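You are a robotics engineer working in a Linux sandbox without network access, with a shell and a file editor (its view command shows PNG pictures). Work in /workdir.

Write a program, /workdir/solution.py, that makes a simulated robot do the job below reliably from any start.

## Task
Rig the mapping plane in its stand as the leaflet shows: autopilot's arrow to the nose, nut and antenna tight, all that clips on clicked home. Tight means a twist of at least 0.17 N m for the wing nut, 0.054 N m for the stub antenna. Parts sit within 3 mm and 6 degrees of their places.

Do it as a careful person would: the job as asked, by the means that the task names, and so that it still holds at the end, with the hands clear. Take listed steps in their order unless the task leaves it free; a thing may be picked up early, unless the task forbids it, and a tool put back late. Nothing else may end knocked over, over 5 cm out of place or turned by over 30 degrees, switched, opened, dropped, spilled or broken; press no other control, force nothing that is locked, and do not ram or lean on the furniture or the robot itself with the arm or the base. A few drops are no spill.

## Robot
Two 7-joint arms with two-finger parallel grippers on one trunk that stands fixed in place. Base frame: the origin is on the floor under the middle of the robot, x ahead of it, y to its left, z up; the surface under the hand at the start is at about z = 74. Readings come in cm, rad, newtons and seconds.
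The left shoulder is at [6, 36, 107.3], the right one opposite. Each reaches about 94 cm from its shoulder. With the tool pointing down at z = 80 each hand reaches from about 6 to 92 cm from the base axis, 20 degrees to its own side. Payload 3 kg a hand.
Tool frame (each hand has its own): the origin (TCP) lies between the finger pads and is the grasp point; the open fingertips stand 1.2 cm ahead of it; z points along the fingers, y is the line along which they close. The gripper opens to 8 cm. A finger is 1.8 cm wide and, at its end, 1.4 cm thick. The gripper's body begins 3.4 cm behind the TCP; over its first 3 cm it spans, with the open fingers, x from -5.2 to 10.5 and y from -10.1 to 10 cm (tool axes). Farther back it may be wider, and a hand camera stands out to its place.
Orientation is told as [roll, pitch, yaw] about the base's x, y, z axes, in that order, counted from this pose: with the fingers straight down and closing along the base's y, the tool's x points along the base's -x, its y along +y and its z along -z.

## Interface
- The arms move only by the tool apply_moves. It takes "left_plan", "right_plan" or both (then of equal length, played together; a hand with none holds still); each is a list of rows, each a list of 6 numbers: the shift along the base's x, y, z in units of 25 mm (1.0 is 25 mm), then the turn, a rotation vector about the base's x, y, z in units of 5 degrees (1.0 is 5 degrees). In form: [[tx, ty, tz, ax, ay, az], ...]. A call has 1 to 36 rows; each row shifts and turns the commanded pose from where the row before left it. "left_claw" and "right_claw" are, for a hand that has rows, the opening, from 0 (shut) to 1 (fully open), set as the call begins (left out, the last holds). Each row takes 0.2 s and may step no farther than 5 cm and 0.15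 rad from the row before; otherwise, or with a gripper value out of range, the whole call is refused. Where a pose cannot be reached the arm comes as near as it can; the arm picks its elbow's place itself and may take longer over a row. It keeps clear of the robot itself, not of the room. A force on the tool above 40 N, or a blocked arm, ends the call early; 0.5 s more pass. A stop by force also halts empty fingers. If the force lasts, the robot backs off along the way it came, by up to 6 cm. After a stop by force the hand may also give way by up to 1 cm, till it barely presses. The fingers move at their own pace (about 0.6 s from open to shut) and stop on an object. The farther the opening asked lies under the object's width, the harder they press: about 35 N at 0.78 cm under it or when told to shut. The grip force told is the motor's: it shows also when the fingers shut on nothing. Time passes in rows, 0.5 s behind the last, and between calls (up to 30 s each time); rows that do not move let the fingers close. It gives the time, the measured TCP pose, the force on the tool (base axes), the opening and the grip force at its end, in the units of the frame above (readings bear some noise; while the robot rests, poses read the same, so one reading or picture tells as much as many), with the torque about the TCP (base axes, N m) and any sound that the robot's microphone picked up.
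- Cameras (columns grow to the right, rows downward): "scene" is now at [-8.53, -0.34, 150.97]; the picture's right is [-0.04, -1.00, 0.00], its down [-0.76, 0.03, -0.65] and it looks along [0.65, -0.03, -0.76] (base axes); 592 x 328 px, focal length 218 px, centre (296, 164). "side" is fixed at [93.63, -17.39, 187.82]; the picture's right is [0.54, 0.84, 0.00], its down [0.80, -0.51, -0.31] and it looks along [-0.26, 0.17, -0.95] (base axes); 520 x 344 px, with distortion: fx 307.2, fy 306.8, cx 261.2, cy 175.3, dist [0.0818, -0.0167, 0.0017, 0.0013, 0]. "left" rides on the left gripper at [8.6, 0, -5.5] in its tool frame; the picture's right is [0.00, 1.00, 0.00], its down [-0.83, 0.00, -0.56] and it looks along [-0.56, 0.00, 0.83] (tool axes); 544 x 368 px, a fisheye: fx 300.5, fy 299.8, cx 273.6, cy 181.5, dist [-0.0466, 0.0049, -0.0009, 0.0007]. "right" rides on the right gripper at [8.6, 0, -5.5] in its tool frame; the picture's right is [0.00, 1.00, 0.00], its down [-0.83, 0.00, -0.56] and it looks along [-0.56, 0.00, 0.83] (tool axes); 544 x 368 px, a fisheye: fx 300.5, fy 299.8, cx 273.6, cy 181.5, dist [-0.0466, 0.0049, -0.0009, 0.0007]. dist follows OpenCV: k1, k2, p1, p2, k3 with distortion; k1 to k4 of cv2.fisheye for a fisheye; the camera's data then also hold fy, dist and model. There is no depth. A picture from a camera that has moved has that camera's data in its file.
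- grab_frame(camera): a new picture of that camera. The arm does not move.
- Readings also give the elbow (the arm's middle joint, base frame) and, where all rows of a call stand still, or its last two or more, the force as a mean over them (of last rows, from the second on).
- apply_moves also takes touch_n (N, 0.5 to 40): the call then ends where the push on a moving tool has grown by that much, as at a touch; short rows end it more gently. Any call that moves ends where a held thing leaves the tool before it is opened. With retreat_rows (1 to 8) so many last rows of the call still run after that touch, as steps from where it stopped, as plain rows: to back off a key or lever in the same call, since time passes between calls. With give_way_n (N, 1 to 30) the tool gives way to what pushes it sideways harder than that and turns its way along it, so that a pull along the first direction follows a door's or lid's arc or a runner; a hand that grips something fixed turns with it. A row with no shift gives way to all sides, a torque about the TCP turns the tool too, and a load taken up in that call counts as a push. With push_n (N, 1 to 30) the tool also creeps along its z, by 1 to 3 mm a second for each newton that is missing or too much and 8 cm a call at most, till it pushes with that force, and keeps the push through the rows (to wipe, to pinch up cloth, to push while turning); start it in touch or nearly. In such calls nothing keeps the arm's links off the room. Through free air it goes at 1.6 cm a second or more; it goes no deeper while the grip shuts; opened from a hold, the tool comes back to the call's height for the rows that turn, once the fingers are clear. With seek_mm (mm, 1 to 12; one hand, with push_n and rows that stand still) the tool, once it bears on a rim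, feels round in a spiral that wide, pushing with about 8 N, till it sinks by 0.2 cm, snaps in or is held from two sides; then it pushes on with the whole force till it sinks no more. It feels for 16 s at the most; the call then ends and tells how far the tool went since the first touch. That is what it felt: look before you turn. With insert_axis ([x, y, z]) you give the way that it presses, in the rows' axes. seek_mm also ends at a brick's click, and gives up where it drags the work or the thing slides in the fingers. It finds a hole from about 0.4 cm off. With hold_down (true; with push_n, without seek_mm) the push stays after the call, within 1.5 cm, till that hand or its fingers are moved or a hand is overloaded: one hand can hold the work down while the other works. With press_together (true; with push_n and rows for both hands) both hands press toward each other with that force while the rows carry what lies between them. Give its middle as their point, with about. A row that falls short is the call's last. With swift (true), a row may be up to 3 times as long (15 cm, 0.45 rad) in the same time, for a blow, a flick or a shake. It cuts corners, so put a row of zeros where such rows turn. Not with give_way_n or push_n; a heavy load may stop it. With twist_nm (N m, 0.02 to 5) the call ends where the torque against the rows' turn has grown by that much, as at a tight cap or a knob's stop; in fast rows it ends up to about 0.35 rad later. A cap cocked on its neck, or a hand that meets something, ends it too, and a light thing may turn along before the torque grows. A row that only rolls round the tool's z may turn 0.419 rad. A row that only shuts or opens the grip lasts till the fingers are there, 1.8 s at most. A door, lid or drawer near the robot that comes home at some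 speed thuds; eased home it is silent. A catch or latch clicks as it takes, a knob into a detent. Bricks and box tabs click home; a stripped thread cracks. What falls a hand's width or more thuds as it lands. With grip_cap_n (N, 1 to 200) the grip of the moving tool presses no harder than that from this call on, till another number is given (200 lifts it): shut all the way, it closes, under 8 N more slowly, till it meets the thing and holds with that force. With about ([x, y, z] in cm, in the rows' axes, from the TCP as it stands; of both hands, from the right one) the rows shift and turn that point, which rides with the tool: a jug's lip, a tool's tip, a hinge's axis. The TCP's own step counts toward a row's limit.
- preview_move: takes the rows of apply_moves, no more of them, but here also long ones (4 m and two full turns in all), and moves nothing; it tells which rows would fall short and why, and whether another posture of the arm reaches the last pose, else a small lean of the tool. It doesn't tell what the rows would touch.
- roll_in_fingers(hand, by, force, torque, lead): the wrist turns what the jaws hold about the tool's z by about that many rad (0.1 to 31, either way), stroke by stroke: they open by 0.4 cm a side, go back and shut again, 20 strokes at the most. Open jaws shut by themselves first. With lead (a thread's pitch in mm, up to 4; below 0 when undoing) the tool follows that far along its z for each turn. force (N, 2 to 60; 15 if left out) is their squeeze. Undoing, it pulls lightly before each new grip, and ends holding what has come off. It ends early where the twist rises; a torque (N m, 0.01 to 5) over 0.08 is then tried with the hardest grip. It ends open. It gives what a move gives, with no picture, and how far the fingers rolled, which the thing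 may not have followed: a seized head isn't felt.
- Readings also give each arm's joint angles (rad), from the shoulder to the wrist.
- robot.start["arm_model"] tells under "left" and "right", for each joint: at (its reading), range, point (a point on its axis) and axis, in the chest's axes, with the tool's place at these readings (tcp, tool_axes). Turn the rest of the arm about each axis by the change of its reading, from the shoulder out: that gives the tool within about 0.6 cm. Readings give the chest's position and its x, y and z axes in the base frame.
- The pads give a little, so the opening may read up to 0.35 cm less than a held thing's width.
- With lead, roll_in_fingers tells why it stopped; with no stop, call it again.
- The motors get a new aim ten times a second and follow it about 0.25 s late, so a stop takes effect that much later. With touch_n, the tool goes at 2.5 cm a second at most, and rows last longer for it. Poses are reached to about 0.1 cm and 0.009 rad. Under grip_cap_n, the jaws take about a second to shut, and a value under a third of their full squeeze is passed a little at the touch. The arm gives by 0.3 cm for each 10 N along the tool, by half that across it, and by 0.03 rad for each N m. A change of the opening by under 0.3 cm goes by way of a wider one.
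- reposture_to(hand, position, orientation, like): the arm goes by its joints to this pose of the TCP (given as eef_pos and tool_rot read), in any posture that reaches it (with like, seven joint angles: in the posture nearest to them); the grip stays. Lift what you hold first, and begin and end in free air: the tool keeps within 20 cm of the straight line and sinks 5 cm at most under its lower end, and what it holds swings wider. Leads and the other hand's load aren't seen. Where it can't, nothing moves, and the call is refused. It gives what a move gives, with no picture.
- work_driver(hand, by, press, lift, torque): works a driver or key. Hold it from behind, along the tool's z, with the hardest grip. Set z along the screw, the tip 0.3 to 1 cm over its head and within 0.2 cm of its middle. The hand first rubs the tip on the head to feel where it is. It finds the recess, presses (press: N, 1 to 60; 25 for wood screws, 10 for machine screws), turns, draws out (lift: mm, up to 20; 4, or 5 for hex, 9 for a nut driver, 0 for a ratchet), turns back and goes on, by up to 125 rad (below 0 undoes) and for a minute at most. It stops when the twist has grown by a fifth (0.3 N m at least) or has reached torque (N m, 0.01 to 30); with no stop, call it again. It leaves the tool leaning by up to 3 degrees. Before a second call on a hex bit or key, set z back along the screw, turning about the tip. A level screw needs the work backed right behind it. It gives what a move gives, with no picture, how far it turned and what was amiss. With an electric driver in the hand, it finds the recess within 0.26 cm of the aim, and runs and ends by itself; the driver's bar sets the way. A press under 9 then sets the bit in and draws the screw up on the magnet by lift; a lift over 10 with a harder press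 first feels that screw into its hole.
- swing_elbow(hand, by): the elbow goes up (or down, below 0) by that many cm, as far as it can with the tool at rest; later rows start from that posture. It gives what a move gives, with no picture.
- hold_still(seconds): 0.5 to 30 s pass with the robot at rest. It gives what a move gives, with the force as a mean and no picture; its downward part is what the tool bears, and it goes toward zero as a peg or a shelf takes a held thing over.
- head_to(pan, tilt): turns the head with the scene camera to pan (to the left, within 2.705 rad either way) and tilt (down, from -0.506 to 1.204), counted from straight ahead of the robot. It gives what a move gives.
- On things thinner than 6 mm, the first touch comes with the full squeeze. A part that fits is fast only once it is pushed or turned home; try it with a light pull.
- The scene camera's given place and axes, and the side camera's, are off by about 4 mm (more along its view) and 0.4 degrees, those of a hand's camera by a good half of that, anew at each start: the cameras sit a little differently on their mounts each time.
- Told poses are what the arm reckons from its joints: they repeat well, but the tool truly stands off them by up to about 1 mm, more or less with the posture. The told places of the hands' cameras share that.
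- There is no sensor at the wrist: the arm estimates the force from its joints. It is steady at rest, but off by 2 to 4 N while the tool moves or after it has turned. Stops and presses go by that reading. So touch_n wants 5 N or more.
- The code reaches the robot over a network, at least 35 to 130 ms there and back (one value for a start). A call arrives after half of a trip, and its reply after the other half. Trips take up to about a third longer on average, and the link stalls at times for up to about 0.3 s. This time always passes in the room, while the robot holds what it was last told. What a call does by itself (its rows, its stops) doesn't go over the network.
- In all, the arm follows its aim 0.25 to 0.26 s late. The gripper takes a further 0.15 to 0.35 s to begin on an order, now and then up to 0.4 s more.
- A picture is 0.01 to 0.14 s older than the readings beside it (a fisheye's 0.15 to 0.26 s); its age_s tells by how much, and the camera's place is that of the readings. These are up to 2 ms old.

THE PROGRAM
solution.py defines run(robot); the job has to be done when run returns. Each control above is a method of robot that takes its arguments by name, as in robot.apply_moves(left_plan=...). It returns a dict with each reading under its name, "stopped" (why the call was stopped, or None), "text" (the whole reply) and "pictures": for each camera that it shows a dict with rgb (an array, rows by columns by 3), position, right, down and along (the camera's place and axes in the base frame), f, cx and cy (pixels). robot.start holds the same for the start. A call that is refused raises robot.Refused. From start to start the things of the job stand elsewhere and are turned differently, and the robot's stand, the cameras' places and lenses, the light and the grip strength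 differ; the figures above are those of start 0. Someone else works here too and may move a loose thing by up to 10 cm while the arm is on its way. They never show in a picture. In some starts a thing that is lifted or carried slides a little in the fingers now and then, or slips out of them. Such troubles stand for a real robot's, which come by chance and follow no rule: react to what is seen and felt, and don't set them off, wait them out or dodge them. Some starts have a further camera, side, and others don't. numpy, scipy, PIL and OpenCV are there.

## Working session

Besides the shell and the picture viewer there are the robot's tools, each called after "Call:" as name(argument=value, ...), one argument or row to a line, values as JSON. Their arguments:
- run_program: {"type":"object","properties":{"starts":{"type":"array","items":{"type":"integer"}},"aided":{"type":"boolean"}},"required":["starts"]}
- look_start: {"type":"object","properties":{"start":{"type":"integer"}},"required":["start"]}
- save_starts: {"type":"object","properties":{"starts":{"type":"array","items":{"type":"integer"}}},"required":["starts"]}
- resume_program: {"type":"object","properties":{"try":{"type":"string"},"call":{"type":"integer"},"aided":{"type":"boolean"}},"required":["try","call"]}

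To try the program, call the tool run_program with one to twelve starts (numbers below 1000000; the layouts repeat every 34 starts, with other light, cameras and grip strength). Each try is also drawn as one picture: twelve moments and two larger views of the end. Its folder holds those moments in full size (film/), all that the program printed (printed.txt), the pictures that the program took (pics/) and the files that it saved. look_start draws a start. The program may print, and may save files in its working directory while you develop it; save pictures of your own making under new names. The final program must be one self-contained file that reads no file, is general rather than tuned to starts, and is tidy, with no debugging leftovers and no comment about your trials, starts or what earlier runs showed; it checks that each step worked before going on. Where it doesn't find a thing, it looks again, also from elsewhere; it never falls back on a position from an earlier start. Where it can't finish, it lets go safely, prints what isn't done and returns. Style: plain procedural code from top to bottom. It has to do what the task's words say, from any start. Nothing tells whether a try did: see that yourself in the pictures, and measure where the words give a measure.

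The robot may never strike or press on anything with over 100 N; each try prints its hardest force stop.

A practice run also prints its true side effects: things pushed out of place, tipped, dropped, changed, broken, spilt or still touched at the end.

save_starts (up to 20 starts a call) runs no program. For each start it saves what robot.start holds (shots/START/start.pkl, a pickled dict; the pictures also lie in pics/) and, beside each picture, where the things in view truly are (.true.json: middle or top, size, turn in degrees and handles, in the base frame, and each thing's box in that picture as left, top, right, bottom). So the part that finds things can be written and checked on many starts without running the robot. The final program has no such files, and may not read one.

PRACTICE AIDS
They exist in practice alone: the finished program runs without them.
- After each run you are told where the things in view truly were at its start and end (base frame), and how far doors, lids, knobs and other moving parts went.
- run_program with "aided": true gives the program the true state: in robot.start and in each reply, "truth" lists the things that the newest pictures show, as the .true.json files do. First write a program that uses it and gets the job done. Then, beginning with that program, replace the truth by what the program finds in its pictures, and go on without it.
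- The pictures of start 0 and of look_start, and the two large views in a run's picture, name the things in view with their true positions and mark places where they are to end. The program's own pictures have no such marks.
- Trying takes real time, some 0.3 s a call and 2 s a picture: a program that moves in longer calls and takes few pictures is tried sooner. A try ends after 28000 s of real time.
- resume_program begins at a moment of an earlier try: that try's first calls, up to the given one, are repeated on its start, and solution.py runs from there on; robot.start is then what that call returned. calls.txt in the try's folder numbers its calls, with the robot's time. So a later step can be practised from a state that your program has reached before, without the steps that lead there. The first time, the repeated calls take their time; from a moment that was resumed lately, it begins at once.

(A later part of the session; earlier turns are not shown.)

```bash
cd /workdir && cat src/50_arms.py src/70_job.py src/75_look.py
```

```text
# ---------------------------------------------------------------- the arms

HANDS = ("left", "right")
SIDE = {"left": 1, "right": -1}
DOWN = np.diag([-1.0, 1.0, -1.0, 1.0])
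WIDEST = 8.0

# All that is known at the moment: the last readings, what each hand was last told, and the things.
job = Record(robot=None, now={}, arms={}, aim={}, opening={}, mount={}, table=74.0, top=None, things=[],
             hand="left", load=None, heard="")


class Trouble(Exception):
    """Something did not work, and may be tried again."""


class Hopeless(Exception):
    """The job cannot go on."""


def call(control, **arguments):
    try:
        reply = getattr(job.robot, control)(**arguments)
    except job.robot.Refused as refusal:
        raise Trouble(str(refusal)) from refusal
    job.now.update(reply)
    job.heard += "".join(line for line in reply["text"].splitlines() if line.startswith("heard"))
    return reply


def tool_pose(hand):
    pose = shift(*job.now[hand + "_eef_pos"])
    pose[:3, :3] = Rotation.from_euler("xyz", job.now[hand + "_tool_rot"]).as_matrix()
    return pose @ DOWN


def arm_poses(hand, joints):
    """For rows of joint angles: the tool's poses, and a point on each joint's axis with that axis."""
    arm = job.arms[hand]
    poses = np.tile(arm.chest, (len(joints), 1, 1))
    points, axes = np.zeros((2, len(joints), 7, 3))
    for k, (point, axis) in enumerate(zip(arm.points, arm.axes)):
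        points[:, k], axes[:, k] = poses[:, :3] @ np.r_[point, 1], poses[:, :3, :3] @ axis
        cross = np.cross(np.eye(3), axis)
        angle = (joints[:, k] - arm.at[k])[:, None, None]
        swing = np.sin(angle) * cross + (1 - np.cos(angle)) * (cross @ cross)
        poses[:, :3] += poses[:, :3, :3] @ swing @ np.c_[np.eye(3), -point]
    return poses @ arm.tool, points, axes


def solve_arm(hand, tools):
    """Joint angles with the elbow up for each tool pose, and how strained they are (inf: out of reach)."""
    arm, side = job.arms[hand], SIDE[hand]
    tools = np.asarray(tools)
    outward = tools[:, :2, 3] - carry(arm.chest, arm.points[0])[:2]
    bearing = np.arctan2(outward[:, 1], outward[:, 0])
    yaw = np.arctan2(-tools[:, 0, 1] - tools[:, 1, 0], tools[:, 1, 1] - tools[:, 0, 0])
    low, high = arm.ranges[:, 0] + 0.1, arm.ranges[:, 1] - 0.1
    low[3], low[5] = 0.68, 0.15
    middle = (low[6] + high[6]) / 2
    joints = np.tile([0, 0.5, 0, 1.7, 0, 0.95, 0], (len(tools), 1))
    joints[:, 0], joints[:, 6] = -side * bearing, middle + wrapped(side * (yaw - bearing) - middle)
    ease = np.array([1, 1, 0.05, 1, 1, 1, 1])
    for _ in range(14):
        poses, points, axes = arm_poses(hand, joints)
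        miss = np.hstack([(tools - poses)[:, :3, 3] / 30,
                          np.cross(poses[:, :3, :3], tools[:, :3, :3], axis=1).sum(2) / 2])
        slopes = np.concatenate([np.cross(axes, poses[:, None, :3, 3] - points) / 30, axes], 2) * ease[:, None]
        step = slopes @ np.linalg.solve(slopes.transpose(0, 2, 1) @ slopes + 0.002 * np.eye(6), miss[..., None])
        joints = np.clip(joints + np.clip(ease * step[..., 0], -0.4, 0.4), low, high)
    slack = np.minimum(joints - low, high - joints)
    strain = (np.maximum(1 - slack / 0.4, 0) ** 2).sum(1) + 0.3 * joints[:, 4] ** 2
    return joints, np.where(length(miss) < 0.002, strain, np.inf)


def joints_now(hand):
    return np.array(job.now[hand + "_joint angles"], float)


def rows_through(start, goals, pace):
    """Rows of apply_moves that lead through the poses in steps of so many cm."""
    rows = []
    for goal in goals:
        way, twist = goal[:3, 3] - start[:3, 3], turn_between(start, goal)
        count = int(max(length(way) / pace, length(twist) / 0.145)) + 1
        rows += [(np.r_[way / 2.5, twist / (5 * DEG)] / count).tolist()] * count
        start = goal
    return rows


def move(hand, goals, pace=4.5, rest=0, opening=None, **options):
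    """Lead the tool through the poses, then rest for so many rows. Gives why it was stopped, or None."""
    start = job.aim[hand]
    rows = rows_through(start, goals, pace) + [[0.0] * 6] * rest
    if opening is not None:
        job.opening[hand] = float(np.clip(opening, 0, WIDEST))
        options[hand + "_claw"] = job.opening[hand] / WIDEST
    job.aim[hand] = goals[-1] if len(goals) else start
    for first in range(0, len(rows), 36):
        stopped = call("apply_moves", **{hand + "_plan": rows[first:first + 36]}, **options)["stopped"]
        options.pop(hand + "_claw", None)
        if stopped:
            job.aim[hand] = tool_pose(hand)
            if "row's line" in stopped and len(goals) == 1:
                way = goals[0][:3, 3] - start[:3, 3]
                part = (tool_pose(hand)[:3, 3] - start[:3, 3]) @ way / (way @ way + 1e-9)
                job.aim[hand] = nudged(start, part * np.r_[way, turn_between(start, goals[0])], start[:3, 3])
            return stopped
    if "push_n" in options or length(tool_pose(hand)[:3, 3] - job.aim[hand][:3, 3]) > 1.0:
        job.aim[hand] = tool_pose(hand)
    return None


def glide(hand, goals, **options):
    """A move through free air that nothing should stop; if it ends off its goal, it is mended once."""
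    stopped = move(hand, goals, **options)
    there = tool_pose(hand)
    if not stopped and max(length((there - goals[-1])[:3, 3]), 10 * length(turn_between(there, goals[-1]))) > 0.28:
        note("mended", (there - goals[-1])[:3, 3], turn_between(there, goals[-1]) / DEG)  # DEV
        move(hand, [], rest=1)
        job.aim[hand] = tool_pose(hand)
        stopped = move(hand, goals[-1:], pace=1.0, rest=1)
    if stopped:
        raise Trouble(stopped)


def move_both(goals, opening):
    plans = {hand + "_plan": rows_through(job.aim[hand], [goals[hand]], 4.5) for hand in HANDS}
    count = max(map(len, plans.values())) + 1
    plans = {name: rows + [[0.0] * 6] * (count - len(rows)) for name, rows in plans.items()}
    stopped = call("apply_moves", **plans, left_claw=opening / WIDEST, right_claw=opening / WIDEST)["stopped"]
    for hand in HANDS:
        short = stopped or length(tool_pose(hand)[:3, 3] - goals[hand][:3, 3]) > 1.0
        job.aim[hand], job.opening[hand] = tool_pose(hand) if short else goals[hand], opening


def reposture(hand, tool, joints):
    """Bring the arm back to its usual posture, in free air."""
    angles = Rotation.from_matrix((tool @ DOWN)[:3, :3]).as_euler("xyz")
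    try:
        stopped = call("reposture_to", hand=hand, position=tool[:3, 3].tolist(), orientation=angles.tolist(),
                       like=joints.tolist())["stopped"]
    except Trouble:
        return
    job.aim[hand] = tool_pose(hand) if stopped else tool


def take_view(hand):
    picture = job.robot.grab_frame(camera=hand)["pictures"][hand]
    tool, told = tool_pose(hand), shift(*picture["position"])
    told[:3, :3] = np.transpose([picture[axis] for axis in ("right", "down", "along")])
    opening = job.now[hand + "_gripper_width"]
    image = np.ascontiguousarray(picture["rgb"], np.uint8)
    view = Record(hand=hand, image=image, table=table_colour(image), tool=tool, told=told,
                  load=[(job.load.part.kind, tool @ job.load.held)] if job.load else [],
                  pose=tool @ job.mount[hand] if hand in job.mount else told,
                  lens=[float(picture[name]) for name in ("f", "fy", "cx", "cy")] + list(map(float, picture["dist"])),
                  fingers=finger_poses(job.opening[hand] if abs(job.opening[hand] - opening) < 0.12 else opening))
    job.last_view = view
    return view


# ---------------------------------------------------------------- getting about

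def yaw_and_tilt(tool):
    yaw = np.arctan2(-tool[0, 1] - tool[1, 0], tool[1, 1] - tool[0, 0])
    return yaw, turn_between(turn(z=yaw) @ DOWN, tool)


def route(hand, goal):
    """Tool poses from above where the hand is to above the goal, clear of all things."""
    start, maps = job.aim[hand], height_maps(poses_of())
    (yaw, tilt), (end_yaw, end_tilt) = yaw_and_tilt(start), yaw_and_tilt(goal)
    change = solve_arm(hand, [goal])[0][0] - joints_now(hand)
    swing = SIDE[hand] * (change[6] - change[0])
    swing += wrapped(end_yaw - yaw - swing)
    points = np.vstack([BODY_POINTS[::3], finger_points(0)[::5], finger_points(WIDEST)[::5]])
    if job.load:
        model = MODELS[job.load.part.kind]
        points = np.vstack([points, carry(job.load.held, model.skin[model.skin_picks])])
    for farthest, height in itertools.product((100, 72, 62, 50), (14, 18, 23, 29)):
        corners = np.array([start[:3, 3], start[:3, 3], goal[:3, 3], goal[:3, 3]])
        corners[:, 2] = np.maximum(corners[:, 2], job.table + height)
        corners[1:3, 0] = np.minimum(corners[1:3, 0], farthest)
        marks = np.cumsum(np.r_[0, length(np.diff(corners, axis=0))] / 4.4
                          + [0, 1e-6, 1e-6, 1e-6])
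        marks[2:] += max(np.hypot(swing, length(end_tilt - tilt)) / 0.14 - (marks[2] - marks[1]), 0)
        path = []
        for mark in np.linspace(0, marks[-1], 2 * int(marks[-1]) + 3):
            part = np.interp(mark, marks, [0, 0, 1, 1])
            path.append(shift(*(np.interp(mark, marks, axis) for axis in corners.T))
                        @ turn(*tilt + part * (end_tilt - tilt)) @ turn(z=yaw + part * swing) @ DOWN)
        joints, strain = solve_arm(hand, path)
        if (margins_kept(placed(path, points) - UP, maps[3:]).all() and arm_is_clear(hand, path, joints, maps).all()
                and np.isfinite(strain[2:-2]).all()):
            break
    return path[::2]


def travel(hand, goal, opening=None):
    """Rise, cross over and come down to the goal."""
    path = route(hand, goal)
    glide(hand, [path[0], *path, path[-1], goal], opening=opening)
    joints = solve_arm(hand, [goal])[0][0]
    if np.abs(joints - joints_now(hand)).max() > 0.45 or length(tool_pose(hand)[:3, 3] - goal[:3, 3]) > 0.5:
        note("joints off", joints_now(hand) - joints)  # DEV
        reposture(hand, goal, joints)


def parking(hand):
    return shift(37, SIDE[hand] * 50, job.table + 38) @ turn(z=-SIDE[hand] * 70 * DEG) @ DOWN


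def park(hand):
    if length(job.aim[hand][:3, 3] - parking(hand)[:3, 3]) > 1:
        travel(hand, parking(hand))


def work_with(hand):
    """Only one hand at a time is over the work."""
    park(HANDS[hand == "left"])
    job.hand = hand


# ---------------------------------------------------------------- looking

KIT = (("leaflet", 1), ("green wing", 1), ("red wing", 1), ("rest", 2), ("hatch", 1), ("tailplane", 1), ("pod", 2),
       ("clamp", 1), ("battery", 1), ("camera", 1), ("autopilot", 1), ("fin", 1), ("winglet", 2), ("antenna", 1),
       ("gps", 1), ("nut", 1), ("servo", 2))

# How high over the table a fallen part may lie: on it, on the stand or another part, or on the plane.
LEVELS = (0, 0.8, 2.2, 4.4, 6.1, 8.4, 9.8)


def new_thing(kind, pose):
    step = next((number for number, step in enumerate(STEPS) if step.kind == kind), None)
    return Record(kind=kind, pose=pose, step=step, seated=step is None, last_seen=None, doubted=False, moves=0,
                  keep_off=[])


def lose(thing):
    if thing.pose is not None:
        thing.last_seen, thing.pose = middle_of(thing), None


def sweep(stations):
    """Pictures from both hands, side by side high over the table."""
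    views = []
    for x, y, pitch, opening in stations:
        move_both({hand: shift(x, y + SIDE[hand] * 26, job.table + 32) @ turn(y=pitch * DEG) @ DOWN for hand in HANDS},
                  opening)
        views += [take_view(hand) for hand in HANDS]
    return views


def survey():
    """Find out how the cameras sit on the hands, and where the table and all things on it are."""
    views = sweep([(53, 0, 24, 8), (53, 21, 24, 6), (72, 18, 8, 4), (75, 0, 8, 8), (72, -18, 8, 7), (53, -21, 24, 3)])
    for hand in HANDS:
        own = [view for view in views if view.hand == hand]
        told = np.mean([inverse(view.tool) @ view.told for view in own], 0)
        told[:3, :3] = Rotation.from_matrix(told[:3, :3]).as_matrix()
        job.mount[hand] = fit_mount(own, told)
        for view in own:
            view.pose = view.tool @ job.mount[hand]
    for stations in ([], [(46, -16, 10, 8), (62, -16, 30, 8), (62, 16, 30, 8), (46, 16, 10, 8)]):
        views += sweep(stations)
        volume = paint_volume(views, MAP_CORNER, MAP_CORNER + np.multiply(MAP_SIZE, MAP_CELL), job.table)
        job.things = [new_thing(kind, pose) for pose in find(views, volume, "fuselage", 1, [])
                      for kind in ("fuselage", "stand")]
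        if job.things:
            break
    else:
        raise Trouble("the plane is nowhere to be seen")
    job.top = cv2.resize(volume.top, MAP_SIZE[::-1], interpolation=cv2.INTER_NEAREST) > 0
    strike_out(volume, "stand", thing_called("stand").pose)
    for kind, count in KIT:
        poses = find(views, volume, kind, count, poses_of())
        job.things += [new_thing(kind, pose) for pose in poses + [None] * (count - len(poses))]
    for number in {thing.step for thing in loose_parts()}:
        part_for(number)
    note("survey", {k: v[:3] for k, v in DEBUG.items() if len(v) > dict(KIT).get(k, 1) or not v})  # DEV


def look_around(place, radius, height, count):
    """Pictures of a place from so many sides."""
    views, maps = [], height_maps(poses_of())
    turns = [turn(z=yaw * DEG) @ turn(y=pitch * DEG) @ DOWN @ shift(*-job.mount["left"][:3, 3])
             for yaw in range(0, 360, 30) for pitch in (-20, 0, 15, 30)]
    for eye in place + ring(0, 0, height, radius, count):
        tools = np.vstack([shift(*eye) @ shift(-back, 0, up) @ turns for back in (0, 8, 16) for up in (0, 6)])
        cameras = tools @ job.mount["left"]
        rays = place - cameras[:, :3, 3]
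        askance = np.arccos((rays * (cameras[:, :3, 2] - 0.15 * cameras[:, :3, 1])).sum(1) / length(rays) / 1.02)
        tight = margins_kept(placed(tools, np.vstack([KEY_POINTS, finger_points(WIDEST)[::20]])), maps[3:]) == 0
        costs = np.array([stance_costs(hand, tools, WIDEST, maps)[0] + 6 * askance ** 2 + 1.5 * (hand != job.hand)
                          + 0.2 * length(cameras[:, :3, 3] - eye) + 0.2 * length(tools[:, :3, 0] - job.aim[hand][:3, 0])
                          + 5 * tight for hand in HANDS])
        hand, k = np.unravel_index(costs.argmin(), costs.shape)
        if costs.min() < np.inf:
            work_with(HANDS[hand])
            travel(job.hand, tools[k], WIDEST)
            views.append(take_view(job.hand))
    return views


def find_missing(views, place, levels):
    """Look in pictures of a place for all things that are lost, and then closely at the parts that turn up."""
    missing = [thing for thing in job.things if thing.pose is None]
    for level in levels:
        wanted = [thing for thing in missing if thing.pose is None and (not level or thing.last_seen is not None)]
        if not wanted:
            break
        volume = paint_volume(views, place[:2] - 30, place[:2] + 30, job.table + level)
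        for kind, pose in poses_of():
            strike_out(volume, kind, pose)
        for thing in wanted:
            downs = FALLEN.get(thing.kind, ())
            thing.pose = next(iter(find(views, volume, thing.kind, 1, poses_of(), downs)), None)
            note("looked for", thing.kind, level, DEBUG[thing.kind][:3], thing.pose is not None and thing.pose[:3, 3])  # DEV
    for thing in missing:
        if thing.pose is not None:
            thing.last_seen = None
            if thing.kind in GRIPS:
                examine(thing)


def examine(part):
    """Make sure of a part, and of which way up it lies, from close by on four sides."""
    size = MODELS[part.kind].radius
    views = look_around(middle_of(part), 11.0, 13 + size, 4)
    score, pose = which_way_up(views, part.kind, part.pose, near_to(poses_of(part), part.kind, part.pose))
    part.pose = pose if score > 0.35 else None
    note("examined", part.kind, score, carry(pose, MODELS[part.kind].middle), "up", pose[2, :3], DEBUG["way"])  # DEV


def search(thing):
    """Look for a thing around where it was last."""
    place = np.r_[thing.last_seen[:2], job.table]
    find_missing(look_around(place, 9.0, 27, 3), place, LEVELS)
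    thing.last_seen = None


def uncover(part):
    """Look all over the table for a part, and then under the wings."""
    for place in itertools.product((45, 75), (45, 15, -15, -45), [job.table]):
        if part.pose is None:
            find_missing(look_around(np.array(place), 12.0, 27, 3), np.array(place), LEVELS[:1])
    if part.pose is None:
        wing = next((thing for thing in loose_parts() if thing.kind.endswith("wing") and not thing.moves), None)
        if not wing or not move_aside(wing):
            raise Hopeless(f"the {part.kind} is nowhere to be seen")


def fit_again(thing, views, reaches):
    """A thing's pose fitted anew, and its agreement with the last picture that should show it."""
    others = near_to(poses_of(thing), thing.kind, thing.pose)
    if thing.kind == "fuselage":
        spread = [0.15, 0.15, 0.06, 0.001, 0.001, 0.002]
    elif thing.kind.endswith("wing") or lean(thing.pose) > 3 * DEG:
        spread = [0.3, 0.3, 0.3, 0.05, 0.05, 0.05]
    else:
        spread = [0.3, 0.3, 0.06, 0.004, 0.004, 0.05]
    pose = fit_pose(views, thing.kind, thing.pose, spread, others, reaches)
    if not thing.seated:
        views = [max(views[::-1], key=lambda view: min(share_in_sight(view, thing.kind, pose, others), 0.6))]
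    return pose, agreement(views, thing.kind, pose, others)


def refit(thing, views, reaches):
    """Fit a thing anew to close pictures; tells whether it may still be there."""
    pose, score = fit_again(thing, views, reaches)
    share = max(share_in_sight(view, thing.kind, pose, near_to(poses_of(thing), thing.kind, pose)) for view in views)
    note("refit", thing.kind, pose[:3, 3] - thing.pose[:3, 3], turn_between(thing.pose, pose) / DEG, score, "seen", share)  # DEV
    if score > 0.3:
        thing.pose = pose
    return score > 0.3 or share < 0.3


def strayed(view):
    """The loose parts that this picture should show well, and does not."""
    return [part for part in loose_parts() if length(middle_of(part) - view.pose[:3, 3]) < 30
            and share_in_sight(view, part.kind, part.pose, poses_of(part)) > 0.9
            and fit_again(part, [view], (8, 4, 3))[1] < 0.12]


def refit_load(views):
    """See how the held part has slid or turned in the fingers; tells whether it can be made out."""
    kind, held = job.load.part.kind, job.load.held
    own = [changed(view, tool=SAME, pose=job.mount[view.hand], load=[]) for view in views[-1:]]
    steps = [(0, 0, down, 0, tilt, 0) for down, tilt in ((0, 0), (0.5, 0), (1.2, 0), (0.2, 0.2), (0.2, -0.2))]
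    spread = [0.2, 0.05, 0.4, 0.02, 0.15, 0.02]
    if ASKEW in job.load.hold.uses:
        steps += [np.r_[0, 0, 0, share * turn_onto(axis * np.sign(axis[1]), (0, 1, 0))]
                  for axis in held[:3, :3].T if abs(axis[1]) > 0.4 for share in (0.5, 1)]
        spread = [0.4, 0.2, 0.4, 0.15, 0.15, 0.15]
    fits = [fit_pose(own, kind, nudged(held, np.array(step), 0.35 * UP), spread, (), (14, 8, 4, 3)) for step in steps]
    scores = [agreement(own, kind, fit) + 0.05 * (fit is fits[0]) for fit in fits]
    wide = fits[np.argmax(scores)]
    pose = fit_pose(own, kind, wide, [0.03, 0.05, 0.2, 0.005, 0.04, 0.005], (), (4, 3), expected=held)
    m = MODELS[kind].middle  # DEV
    note("in hand", kind, "wide", carry(wide, m) - carry(held, m), turn_between(held, wide) / DEG, agreement(own, kind, wide), "tight",  # DEV
         carry(pose, m) - carry(held, m), turn_between(held, pose) / DEG, agreement(own, kind, pose))  # DEV
    if agreement(own, kind, wide) > agreement(own, kind, pose) + 0.08:
        pose = wide
    corners = MODELS[kind].corners
    if length(carry(pose, corners) - carry(held, corners)).mean() > 0.13 and max(scores) > 0.3:
        note("SLID")  # DEV
        job.load.held = pose
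        views[-1].load = [(kind, views[-1].tool @ pose)]
    return max(scores) > 0.22
```

```bash
cd /workdir && cat src/60_plan.py
```

```text
# ---------------------------------------------------------------- room for the hand

MAP_CELL, MAP_STEP = 0.15, 0.11
MAP_CORNER, MAP_SIZE = np.array([10.0, -84.0]), (760, 1120)
MARGINS = (0.15, 0.5, 1.0, 1.7)


def shell(solids, spacing):
    """Points on the faces of convex solids."""
    points = np.vstack([cover(corners[face], spacing) for corners in solids for face in ConvexHull(corners).simplices])
    points = np.vstack([*solids, points])
    return points[thinned(points, spacing)].astype(np.float32)


FINGER_POINTS = shell([corners for _, corners in SHAPES["finger"][0]] + [box(span(0.88), (0, 1.4), (0, 1.2))], 0.3)
BODY_POINTS = shell([np.vstack([box(span(2.1), span(10.1), [-3.4]), box(span(3.1), span(10.4), (-6.5, -11.0))]),
                     box((-5.2, -2.5), span(1.7), (-7.7, -3.9)),
                     carry(shift(9.15, 0, -6.25) @ turn(y=-0.6), box(span(1.1), span(1.2), span(1.0))),
                     mirrored([(2.5, 0.6, -8.0), (2.5, 0.6, -9.0), (8.6, 0.6, -6.1), (8.6, 0.6, -7.0)])], 0.7)
KEY_POINTS = BODY_POINTS[BODY_POINTS[:, 2] > -7.8][spread_out(BODY_POINTS[BODY_POINTS[:, 2] > -7.8], 90)]
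WRIST_POINTS = shell([post(0, 0, [(5.5, -11.0), (5.5, -28.0)], 10)], 2.0)
BALL_POINTS = shell([post(0, 0, [(2.5, -6.0), (5.5, -3.5), (6.5, 0), (5.5, 3.5)], 8)], 2.2)


def map_cells(points):
    cells = ((points[..., :2] - MAP_CORNER) / MAP_CELL + 0.5).astype(np.int32)
    return np.clip(cells[..., 0], 0, MAP_SIZE[0] - 1), np.clip(cells[..., 1], 0, MAP_SIZE[1] - 1)


def height_maps(things):
    """How high the things stand over the table, grown by each of the margins."""
    return drawn_maps(tuple((kind, tuple(pose.ravel())) for kind, pose in things))


@functools.lru_cache(8)
def drawn_maps(things):
    heights = np.zeros(MAP_SIZE, np.uint8)
    for kind, pose in things:
        points = carry(np.reshape(pose, (4, 4)), MODELS[kind].skin)
        steps = np.clip(np.round((points[:, 2] - job.table) / MAP_STEP), 1, 238).astype(np.uint8)
        np.maximum.at(heights, map_cells(points), steps)
    left, top, columns, rows = cv2.boundingRect(heights)
    used = np.s_[max(top - 12, 0):top + rows + 12, max(left - 12, 0):left + columns + 12]
    maps = np.zeros((len(MARGINS), *MAP_SIZE), np.uint8)
    for k, margin in enumerate(MARGINS):
        size = 2 * round(margin / MAP_CELL) + 1
        grown = cv2.dilate(heights[used], cv2.getStructuringElement(cv2.MORPH_ELLIPSE, (size, size)))
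        maps[k][used] = grown + (grown > 0) * np.uint8(0.7 * margin / MAP_STEP)
    return maps


def margins_kept(points, maps):
    """For rows of points, how many of the maps all of a row lie above."""
    cells, steps = map_cells(points), (points[..., 2] - job.table) / MAP_STEP
    return sum((steps >= heights[cells]).all(-1).astype(int) for heights in maps)


def placed(poses, points):
    """The points carried by each of the poses."""
    poses = np.asarray(poses, np.float32)
    return np.asarray(points, np.float32) @ poses[:, :3, :3].transpose(0, 2, 1) + poses[:, None, :3, 3]


def finger_points(opening):
    return np.vstack([carry(finger, FINGER_POINTS) for finger in finger_poses(min(opening, WIDEST))])


def arm_is_clear(hand, tools, joints, maps):
    _, points, _ = arm_poses(hand, joints)
    wrist, forearm = points[:, 4], points[:, 3] - points[:, 4]
    balls = [(wrist + part * forearm)[:, None] + BALL_POINTS for part in (0, 0.2)]
    return margins_kept(np.concatenate(balls + [placed(tools, WRIST_POINTS)], 1), maps[3:]) > 0


def slant(tools):
    return np.arccos(np.clip(-tools[..., 2, 2], -1, 1))


def still_open(costs):
    """The indices of the finite costs, in batches."""
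    indices = np.flatnonzero(costs < np.inf)
    return [indices[first:first + 200] for first in range(0, len(indices), 200)]


def stance_costs(hand, tools, width, maps):
    """How awkward each tool pose is around a thing so wide (inf: no reach or no room), and the joints."""
    tools, fingers = np.asarray(tools), finger_points(width + 0.5)
    joints, across = np.zeros((len(tools), 7)), np.maximum(-SIDE[hand] * tools[:, 1, 3], 0)
    costs = np.where((across > 28) | (slant(tools) > 70 * DEG), np.inf, 0.015 * across)
    for points, lowest, grown, prices in ((KEY_POINTS, 0.3, maps[1:2], [0]), (fingers, 0.03, maps[:3], [1.2, 0.3, 0]),
                                          (BODY_POINTS, 0.3, maps[1:], [1.0, 0.3, 0])):
        for some in still_open(costs):
            there = placed(tools[some], points)
            costs[some] += np.take([np.inf, *prices],
                                   margins_kept(there, grown) * (there[..., 2].min(1) > job.table + lowest))
    for some in still_open(costs):
        joints[some], strain = solve_arm(hand, tools[some])
        costs[some] += np.where(arm_is_clear(hand, tools[some], joints[some], maps), strain, np.inf)
    return costs, joints


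# ---------------------------------------------------------------- grips and seats

SEATING, MOVING, RIGHTING, ASKEW = "seating", "moving", "righting", "askew"


def grip(width, floor, x=0.0, y=0.0, angles=(90,), rise=0, cost=0.0, uses=(SEATING, MOVING, RIGHTING)):
    """Where a part may be held: the fingers close along one of the angles and reach down to the floor."""
    ways = [(turn(z=angle * DEG) @ turn(y=rise * DEG))[:3, 0] * sign for angle in angles for sign in (1, -1)]
    return Record(width=width, floor=floor, point=np.array([x, y, floor + 0.85]), ways=ways, cost=cost, uses=uses)


def askew_grips(long, wide, top, xs=(0,), most=90, rises=(0, 10, -10, 20, -20)):
    """For tight corners: the jaws catch the top of a block at any angle, and turn it as they close."""
    grips = []
    for x, angle, rise, bite in itertools.product(xs, range(90 - most, 91 + most, 10), rises, (1.1, 0.6)):
        along, across = np.abs([np.cos(angle * DEG), np.sin(angle * DEG)]) + 1e-6
        width = min(long * along + wide * across, (wide + 2.4 * along) / across, (long + 2.4 * across) / along)
        slope = np.sin(abs(rise) * DEG)
        off = abs(angle - 90) if most < 90 else min(angle % 90, -angle % 90)
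        if width < 7.4 and (not x or abs(angle - 90) < 60):
            grips.append(grip(width + 1.7 * slope, max(top - bite - slope * width / 2, 0.15), x, 0, [angle], rise,
                              0.04 * off + 0.08 * abs(rise) + 2 * (1.1 - bite), [ASKEW]))
    return grips


def box_grips(long, wide, top, floor, xs=(0,)):
    return ([grip(wide, floor, uses=(SEATING, MOVING)), grip(long, floor, angles=[0], cost=0.2, uses=[MOVING]),
             grip(wide, 0.6 * top - 0.85, uses=[RIGHTING]), grip(long, 0.6 * top - 0.85, angles=[0], uses=[RIGHTING])]
            + askew_grips(long, wide, top, xs))


WINGS = (("green wing", 1), ("red wing", -1))
ROUND = range(0, 180, 15)
GRIPS = {
    "battery": box_grips(5.2, 3.2, 3.3, 2.1, (0, 1.5, -1.5)),
    "camera": box_grips(3.0, 3.6, 3.3, 2.1),
    "autopilot": box_grips(2.8, 3.0, 3.2, 2.5),
    "hatch": [grip(5.6, floor, x, cost=0.06 * x * x + floor - 0.7, uses=(MOVING, RIGHTING, SEATING)[:3 - (abs(x) > 3)])
              for x in (0, 2.5, -2.5, 5, -5) for floor in (0.7, 1.5)] + [grip(2.3, 0.3, x, rise=90, uses=[RIGHTING])
                                                                         for x in span(2.5)],
    "gps": [grip(3.2, 0.25, angles=ROUND)],
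    **{wing: [grip(2.3, 1.4, -0.6, way * 9.2), grip(1.9, 1.3, -0.6, way * 16.5, cost=1.0)] for wing, way in WINGS},
    "clamp": [grip(5.4, 0.17), grip(7.6, 0.17, angles=[0], cost=2.5, uses=[MOVING])]
    + [grip(5.4, 0.17, x, cost=0.6, uses=[MOVING]) for x in span(2)],
    "nut": [grip(2.5, 0.3, angles=ROUND), grip(2.5, 0.85, angles=ROUND, cost=1.0, uses=[MOVING])],
    "servo": box_grips(2.3, 1.2, 2.3, 1.1),
    "pod": [grip(2.4, 1.32, -0.4)] + askew_grips(9.0, 2.4, 2.4, (0.3, -2.4), 40)
    + [grip(2.4, 1.32, x, rise=rise, cost=0.3 + 0.03 * abs(rise), uses=[MOVING])
       for x in (0.3, -2.4) for rise in (0, 12, -12, 21, -21)],
    "winglet": [grip(0.5, 2.2, 0.5), grip(0.5, 3.6, 1.2, cost=0.6), grip(0.5, 4.5, 1.6, cost=1.2, uses=[MOVING]),
                grip(4.2, 0.38, 0.1, angles=[0], uses=[RIGHTING])] + askew_grips(3.0, 0.5, 5.0, [1.5], 50),
    "tailplane": [grip(5.0, 0.15, y=y, angles=[0], cost=0.3 * abs(y)) for y in (0, 1.0, -1.0)]
    + [grip(5.1, 0.15, 0.22, -1.7 * way, [17.3 * way], cost=2.5, uses=[SEATING]) for way in (1, -1)],
    "fin": [grip(0.6, 4.6, 0.7), grip(0.6, 6.2, 1.3, cost=0.6), grip(0.6, 7.2, 1.6, cost=1.2, uses=[MOVING]),
            grip(4.8, 0.5, angles=[0], uses=[RIGHTING])] + askew_grips(3.2, 0.6, 7.5, [1.4], 50),
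    "antenna": [grip(1.1, 4.1, angles=ROUND, uses=(SEATING, MOVING)),
                grip(1.2, 2.2, angles=ROUND, uses=(MOVING, RIGHTING))],
}
TILTS = np.array([turn(y=angle * DEG) for angle in (0, 8, -8, 16, -16, 24, -24, 30, -30, 36, -36, 41, -41, 46, -46,
                                                    54, -54)])
PAD_CORNERS = box(span(0.88), [0], (-0.5, 1.2))


def seat(kind, base, x, y, z, depth, turns=(0,), leans=(0,), tilt=31):
    """A step of the leaflet: the part's place on its base, how deep it goes in, and the turns that look alike.

    At the end of the arms' reach the part may go in at one of the leans, and the hand may tilt on it.
    """
    return Record(kind=kind, base=base, place=shift(x, y, z), depth=depth, turns=[turn(z=a * DEG) for a in turns],
                  leans=np.multiply(leans, DEG), tilt=tilt * DEG)


EITHER_WAY, ANY_WAY = (0, 180), range(0, 360, 15)
STEPS = [seat("battery", "fuselage", -15.6, 0, 4.35, 1.8, EITHER_WAY),
         seat("camera", "fuselage", -10.9, 0, 4.35, 1.8, EITHER_WAY),
         seat("autopilot", "fuselage", -7.35, 0, 4.35, 1.8),
         seat("hatch", "fuselage", -12.0, 0, 6.17, 2.4, EITHER_WAY),
         seat("gps", "hatch", 0, 0, 2.37, 0.9, ANY_WAY),
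         *[seat(wing, "fuselage", 0, 0, 8.58, 2.0) for wing, _ in WINGS],
         seat("clamp", "fuselage", 0, 0, 9.78, 1.85, EITHER_WAY),
         seat("nut", "fuselage", 0, 0, 10.58, 1.05, ANY_WAY, tilt=2),
         *[seat("servo", wing, -0.6, way * 16.49, 1.38, 0.8, EITHER_WAY) for wing, way in WINGS],
         *[seat("pod", wing, -0.6, way * 9.2, 1.36, 0.8) for wing, way in WINGS],
         *[seat("winglet", wing, -0.6, way * 26.58, 1.4, 0.8) for wing, way in WINGS],
         seat("tailplane", "fuselage", 16.02, 0, 7.95, 2.0, leans=(0, 4, 7, 9, 11, 13, 15), tilt=47),
         seat("fin", "fuselage", 16.02, 0, 8.75, 1.2, tilt=47),
         seat("antenna", "fuselage", 7.8, 0, 8.7, 0.9, ANY_WAY, (0, 1.5, 3, 4), tilt=2)]
TWIST = {"nut": 0.17, "antenna": 0.054}
CLIPS = ("hatch", "gps", "pod", "winglet", "fin")


def grip_poses(hold, pose):
    """The tool poses that take a thing at this pose by one of its grips."""
    tools = np.zeros((0, 4, 4))
    for closing in hold.ways @ pose[:3, :3].T:
        if abs(closing[2]) < 0.38:
            along = (closing * closing[2] - UP) / np.sqrt(1 - closing[2] ** 2)
            upright = shift(*carry(pose, hold.point))
            upright[:3, :3] = np.transpose([np.cross(closing, along), closing, along])
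            tools = np.vstack([tools, upright @ TILTS @ shift(z=-0.35)])
    if is_upright(pose):
        tools[:, :3, 3] += np.outer(hold.floor - placed(inverse(pose) @ tools, PAD_CORNERS)[..., 2].min(1), pose[:3, 2])
    lowest = placed(tools, PAD_CORNERS)[..., 2].min(1) - np.abs(tools[:, 2, 1]) * (hold.width / 2 + 1.7)
    tools[:, 2, 3] += np.maximum(job.table + 0.1 - lowest, 0)
    return tools[(lowest > job.table - 0.15) | (ASKEW not in hold.uses)]


def is_covered(kind, pose, others):
    """Whether a wing or the tailplane reaches over the thing."""
    points = carry(pose, MODELS[kind].skin[MODELS[kind].skin_picks])
    return any(hidden_by(MODELS[other], place, points, points[0] + 1e4 * UP, 0.2).any()
               for other, place in others if other.endswith(("wing", "tailplane"))
               and carry(place, MODELS[other].middle)[2] > points[:, 2].mean() + 0.5)


def pick_options(kind, pose, others, use, count, tilt=np.pi):
    """For each hand and grip, the best tool poses that take the thing, with their costs and joints."""
    if is_covered(kind, pose, others):
        return []
    maps, options = height_maps(others), []
    with_itself = height_maps([(kind, pose)])[1:2]
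    for hold in (hold for hold in GRIPS[kind] if use in hold.uses):
        tools = grip_poses(hold, pose)
        tools = tools[-tools[:, :3, 2] @ pose[:3, 2] >= np.cos(tilt)]
        for hand in HANDS:
            costs, joints = stance_costs(hand, tools, hold.width, maps)
            costs += hold.cost + 1.5 * slant(tools) + 0.15 * (hand != job.hand)
            best = np.argsort(costs)[:np.isfinite(costs).sum()]
            best = best[margins_kept(placed(tools[best], BODY_POINTS), with_itself) > 0][:count]
            if len(best):
                options.append(Record(hand=hand, hold=hold, tools=tools[best], costs=costs[best], joints=joints[best]))
    return sorted(options, key=lambda option: option.costs[0])


def moving_use(pose):
    return MOVING if is_upright(pose) else RIGHTING


def pick_cost(kind, pose, others):
    return min((option.costs[0] for option in pick_options(kind, pose, others, moving_use(pose), 1)), default=np.inf)


def carry_plans(pose, options, goals, others, strict=0.5):
    """Ways to take a thing from its pose to one of the goals, the best first.

    goals are pairs of a pose and its cost; strict weighs the tool's slant there.
    """
    maps, plans = height_maps(others), []
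    for option in options if goals else ():
        ends = (np.array([goal for goal, _ in goals]) @ inverse(pose) @ option.tools[:, None]).reshape(-1, 4, 4)
        costs, joints = stance_costs(option.hand, ends, option.hold.width, maps)
        swing = np.abs(joints - np.repeat(option.joints, len(goals), 0)).max(1)
        costs += (option.costs[:, None] + [cost for _, cost in goals]).ravel() + strict * slant(ends) ** 2 + 0.1 * swing
        plans += [Record(hand=option.hand, hold=option.hold, tool=inverse(pose) @ option.tools[k // len(goals)],
                         goal=goals[k % len(goals)][0], cost=costs[k]) for k in np.flatnonzero(costs < np.inf)]
    return sorted(plans, key=lambda plan: plan.cost)


# ---------------------------------------------------------------- planning ahead

def poses_of(*left_out):
    return [(thing.kind, thing.pose) for thing in job.things
            if thing.pose is not None and not any(thing is other for other in left_out)]


def thing_called(kind):
    return next(thing for thing in job.things if thing.kind == kind)


def loose_parts():
    return [thing for thing in job.things if thing.kind in GRIPS and not thing.seated and thing.pose is not None]


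def middle_of(thing):
    return thing.last_seen if thing.pose is None else carry(thing.pose, MODELS[thing.kind].middle)


def seat_pose(step):
    base = thing_called(step.base)
    if base.seated:
        return base.pose @ step.place
    return seat_pose(next(other for other in STEPS if other.kind == step.base)) @ step.place


def seat_plans(part, pose, others):
    """Ways to take the part straight to its seat."""
    step = STEPS[part.step]
    options, home = pick_options(part.kind, pose, others, SEATING, 32, step.tilt), seat_pose(step)
    for angle in step.leans:
        leaning = raised(home, 5 * angle) @ turn(y=-angle)
        plans = carry_plans(pose, options, [(leaning @ alike, 30 * angle) for alike in step.turns], others, 6.0)
        if plans:
            return plans
    return []


def rigged_up_to(number):
    """The things that stay, with the plane as it is before this step."""
    return ([(kind, pose) for kind, pose in poses_of() if kind not in GRIPS]
            + [(step.kind, seat_pose(step)) for step in STEPS[:number]])


def would_be_shut_in(part, number):
    """Whether this step would leave a loose part hard to get at."""
    step = STEPS[number]
    if number < 3 or not near_to([(step.kind, seat_pose(step))], part.kind, part.pose, 14.0):
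        return False
    after = pick_cost(part.kind, part.pose, rigged_up_to(number + 1))
    return after > 2.2 and after >= pick_cost(part.kind, part.pose, rigged_up_to(number)) + 0.8


def room_around(others):
    """For each map cell, how far it is to the nearest thing or to the table's edge."""
    free = job.top & (height_maps(others)[0] == 0)
    return cv2.distanceTransform(free.astype(np.uint8), cv2.DIST_L2, 3) * MAP_CELL


def free_places(part, stance, count):
    """Poses with their costs for the part, standing that way up, on bare table and clear of the finished plane."""
    model, target = MODELS[part.kind], carry(seat_pose(STEPS[part.step]), MODELS[part.kind].middle)
    rigged = rigged_up_to(len(STEPS))
    room = room_around(rigged + poses_of(part))
    headroom = room_around([(kind, pose) for kind, pose in rigged if kind != "rest"])
    spots = np.array(list(itertools.product(range(36, 82, 2), range(-56, 57, 2), [job.table])))
    worth = (0.4 * np.minimum(room[map_cells(spots)] - model.radius, 5) + 0.2 * np.minimum(headroom[map_cells(spots)], 12)
             - 0.02 * (length(spots - middle_of(part)) + length(spots - target))
             - sum(length(spots - place) < model.radius + 14 for place in part.keep_off) * 3.0)
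    centred, places = shift(*-carry(stance, model.middle)[:2]) @ stance, []
    for _ in range(count):
        spot, value = spots[worth.argmax()], worth.max()
        worth[length(spots - spot) < 9] = -np.inf
        for angle in np.arange(0, 360, 30) * DEG:
            goal = shift(*spot) @ turn(z=angle) @ centred
            spare = room[map_cells(carry(goal, model.skin[model.skin_picks]))].min()
            if spare > 1.0:
                places.append((goal, 0.3 * max(3 - spare, 0) - value))
    return places


def righting_plans(part, pose, others):
    """Ways to give a fallen part a quarter turn: taken with the hand tilted one way, set down tilted the other."""
    options = pick_options(part.kind, pose, others, RIGHTING, 40)
    options = [changed(option, tools=option.tools[level], costs=option.costs[level], joints=option.joints[level])
               for option in options for level in [np.abs(option.tools[:, 2, 1]) < 0.15] if level.any()]
    on_its_flank = part.kind == "hatch" and abs(pose[2, 1]) > 0.7
    if on_its_flank or lean(pose) > 130 * DEG:
        downs = [down for down in SIDES if down in FALLEN.get(part.kind, ()) and abs(pose[2, :3] @ down) < 0.7]
    else:
        downs = [-UP]
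    goals = []
    for down in downs if options else ():
        for goal, cost in free_places(part, resting(part.kind, SAME, down), 3):
            for short in (0, 7 * DEG, 13 * DEG):
                leaning = resting(part.kind, goal, np.cos(short) * np.array(down) - np.sin(short) * pose[2, :3])
                goals.append((raised(leaning, job.table), cost + 12 * short))
    return carry_plans(pose, options, goals, others)


def best_onward(part, plans):
    """Of ways to set a part down, the best one from whose end it can go on toward its seat in its turn."""
    later = rigged_up_to(part.step) + [(other.kind, other.pose) for other in loose_parts() if other.step > part.step]
    plans = list({id(plan.goal): plan for plan in plans[::-1]}.values())
    plans.sort(key=lambda plan: plan.cost)
    totals = []
    for plan in plans[:60]:
        pose = raised(at_rest(part.kind, plan.goal), job.table)
        upright = is_upright(pose)
        onward = seat_plans(part, pose, later) if upright else righting_plans(part, pose, poses_of(part))
        totals.append(plan.cost + (onward[0].cost if onward else np.inf))
        if np.isfinite(totals).sum() >= (8 if upright else 3):
            break
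    return plans[np.argmin(totals)] if plans else None


def righting_plan(part, others):
    return None if is_upright(part.pose) else best_onward(part, righting_plans(part, part.pose, others))


def aside_plan(part, others, use=None):
    """The best way to set a part down, the same way up, on bare table."""
    options = pick_options(part.kind, part.pose, others, use or moving_use(part.pose), 4)[:4]
    goals = free_places(part, at_rest(part.kind, part.pose), 9) if options else []
    return best_onward(part, carry_plans(part.pose, options, goals, others))


def askew_plan(part, others):
    return aside_plan(part, others, ASKEW)


def bearing_points(part):
    """Places on top of a part that lie well over its foot."""
    skin = carry(part.pose, MODELS[part.kind].skin)
    foot = skin[skin[:, 2] < skin[:, 2].min() + 0.2]
    points = np.vstack([foot.mean(0) + share * (foot[spread_out(foot, count)] - foot.mean(0))
                        for share, count in ((0, 1), (0.35, 4), (0.7, 8))])
    points = points[thinned(points - points[0], 0.9)]
    points[:, 2] = [skin[length((skin - point)[:, :2]) < 0.7, 2].max() for point in points]
    return points


def slide_plan(part, others):
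    """A way to slide a low part, under a fingertip, to where it can be gripped."""
    spots = bearing_points(part)
    if spots[:, 2].max() > job.table + 4:
        return None
    maps, low = height_maps(others), height_maps([(kind, pose) for kind, pose in others if pose[2, 3] < job.table + 3])
    turns = np.vstack([turn(z=yaw * DEG) @ DOWN @ TILTS[:11] @ turn(x=rise * DEG)
                       for yaw in range(0, 360, 10) for rise in (0, 12, -12, 22, -22)])
    tips = placed(turns, box(span(0.61), span(1.43), [1.2]))
    bearing = tips[..., 2:] < tips[..., 2:].min(1, keepdims=True) + 0.01
    turns[:, :3, 3] = -(tips * bearing).sum(1) / bearing.sum(1)
    points, tools = np.repeat(spots, len(turns), 0), np.tile(turns, (len(spots), 1, 1))
    tools[:, :3, 3] += points
    first = np.array([stance_costs(hand, tools, 0, maps)[0] + 3 * slant(tools) for hand in HANDS])
    outline, ways = carry(part.pose, MODELS[part.kind].skin[MODELS[part.kind].skin_picks]), []
    for way in np.vstack([ring(0, 0, 0, distance, 16) for distance in (2.0, 4.0, 6.5, 9.0)]) if first.min() < np.inf else ():
        track = outline + 0.2 * UP + np.linspace(0.6 / length(way), 1, 10)[:, None, None] * way
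        spare = margins_kept(track, low[:2])
        if spare.all() and (np.diff(spare) >= 0).all() and spare[-1] == 2 and job.top[map_cells(track)].all():
            ways.append((pick_cost(part.kind, shift(*way) @ part.pose, others) + 0.1 * length(way), way))
    plans = []
    for cost, way in sorted((pair for pair in ways if pair[0] < np.inf), key=lambda pair: pair[0])[:12]:
        ahead, astray, _ = ((points - middle_of(part)) @ turn(z=np.arctan2(way[1], way[0]))[:3, :3]).T
        costs = cost + first + np.abs(astray) + 0.5 * np.maximum(-ahead, 0)
        for hand, row in zip(HANDS, costs):
            best = np.argsort(row)[:min(300, np.isfinite(row).sum())]
            totals = row[best] + np.mean([stance_costs(hand, shift(*part_way * way) @ tools[best], 0, maps)[0]
                                          for part_way in np.linspace(0.2, 1, 5)], 0)
            plans += [Record(hand=hand, tool=inverse(part.pose) @ tools[k], way=way, cost=total)
                      for k, total in zip(best, totals) if total < np.inf]
    return min(plans, key=lambda plan: plan.cost, default=None)


def clearing_plan(part, waiting=()):
    """The next move toward having a part upright and easy to get at: the part to move, and how."""
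    part.keep_off, waiting = [middle_of(other) for other in waiting], (*waiting, part)
    near = [other for other in loose_parts() if not any(other is one for one in waiting)
            and near_to([(other.kind, other.pose)], part.kind, part.pose, 11.0)]
    near.sort(key=lambda other: length(carry(other.pose, MODELS[other.kind].skin) - middle_of(part)).min())
    for planner in (righting_plan, aside_plan, askew_plan, slide_plan):
        plan = planner(part, poses_of(part))
        if plan:
            return part, plan
        if planner is not righting_plan and near and len(waiting) < 4 and planner(part, poses_of(part, *near)):
            hindrance = next(other for count, other in enumerate(near, 1)
                             if count == len(near) or planner(part, poses_of(part, *near[:count])))
            move = clearing_plan(hindrance, waiting)
            if move:
                return move
    return None
```

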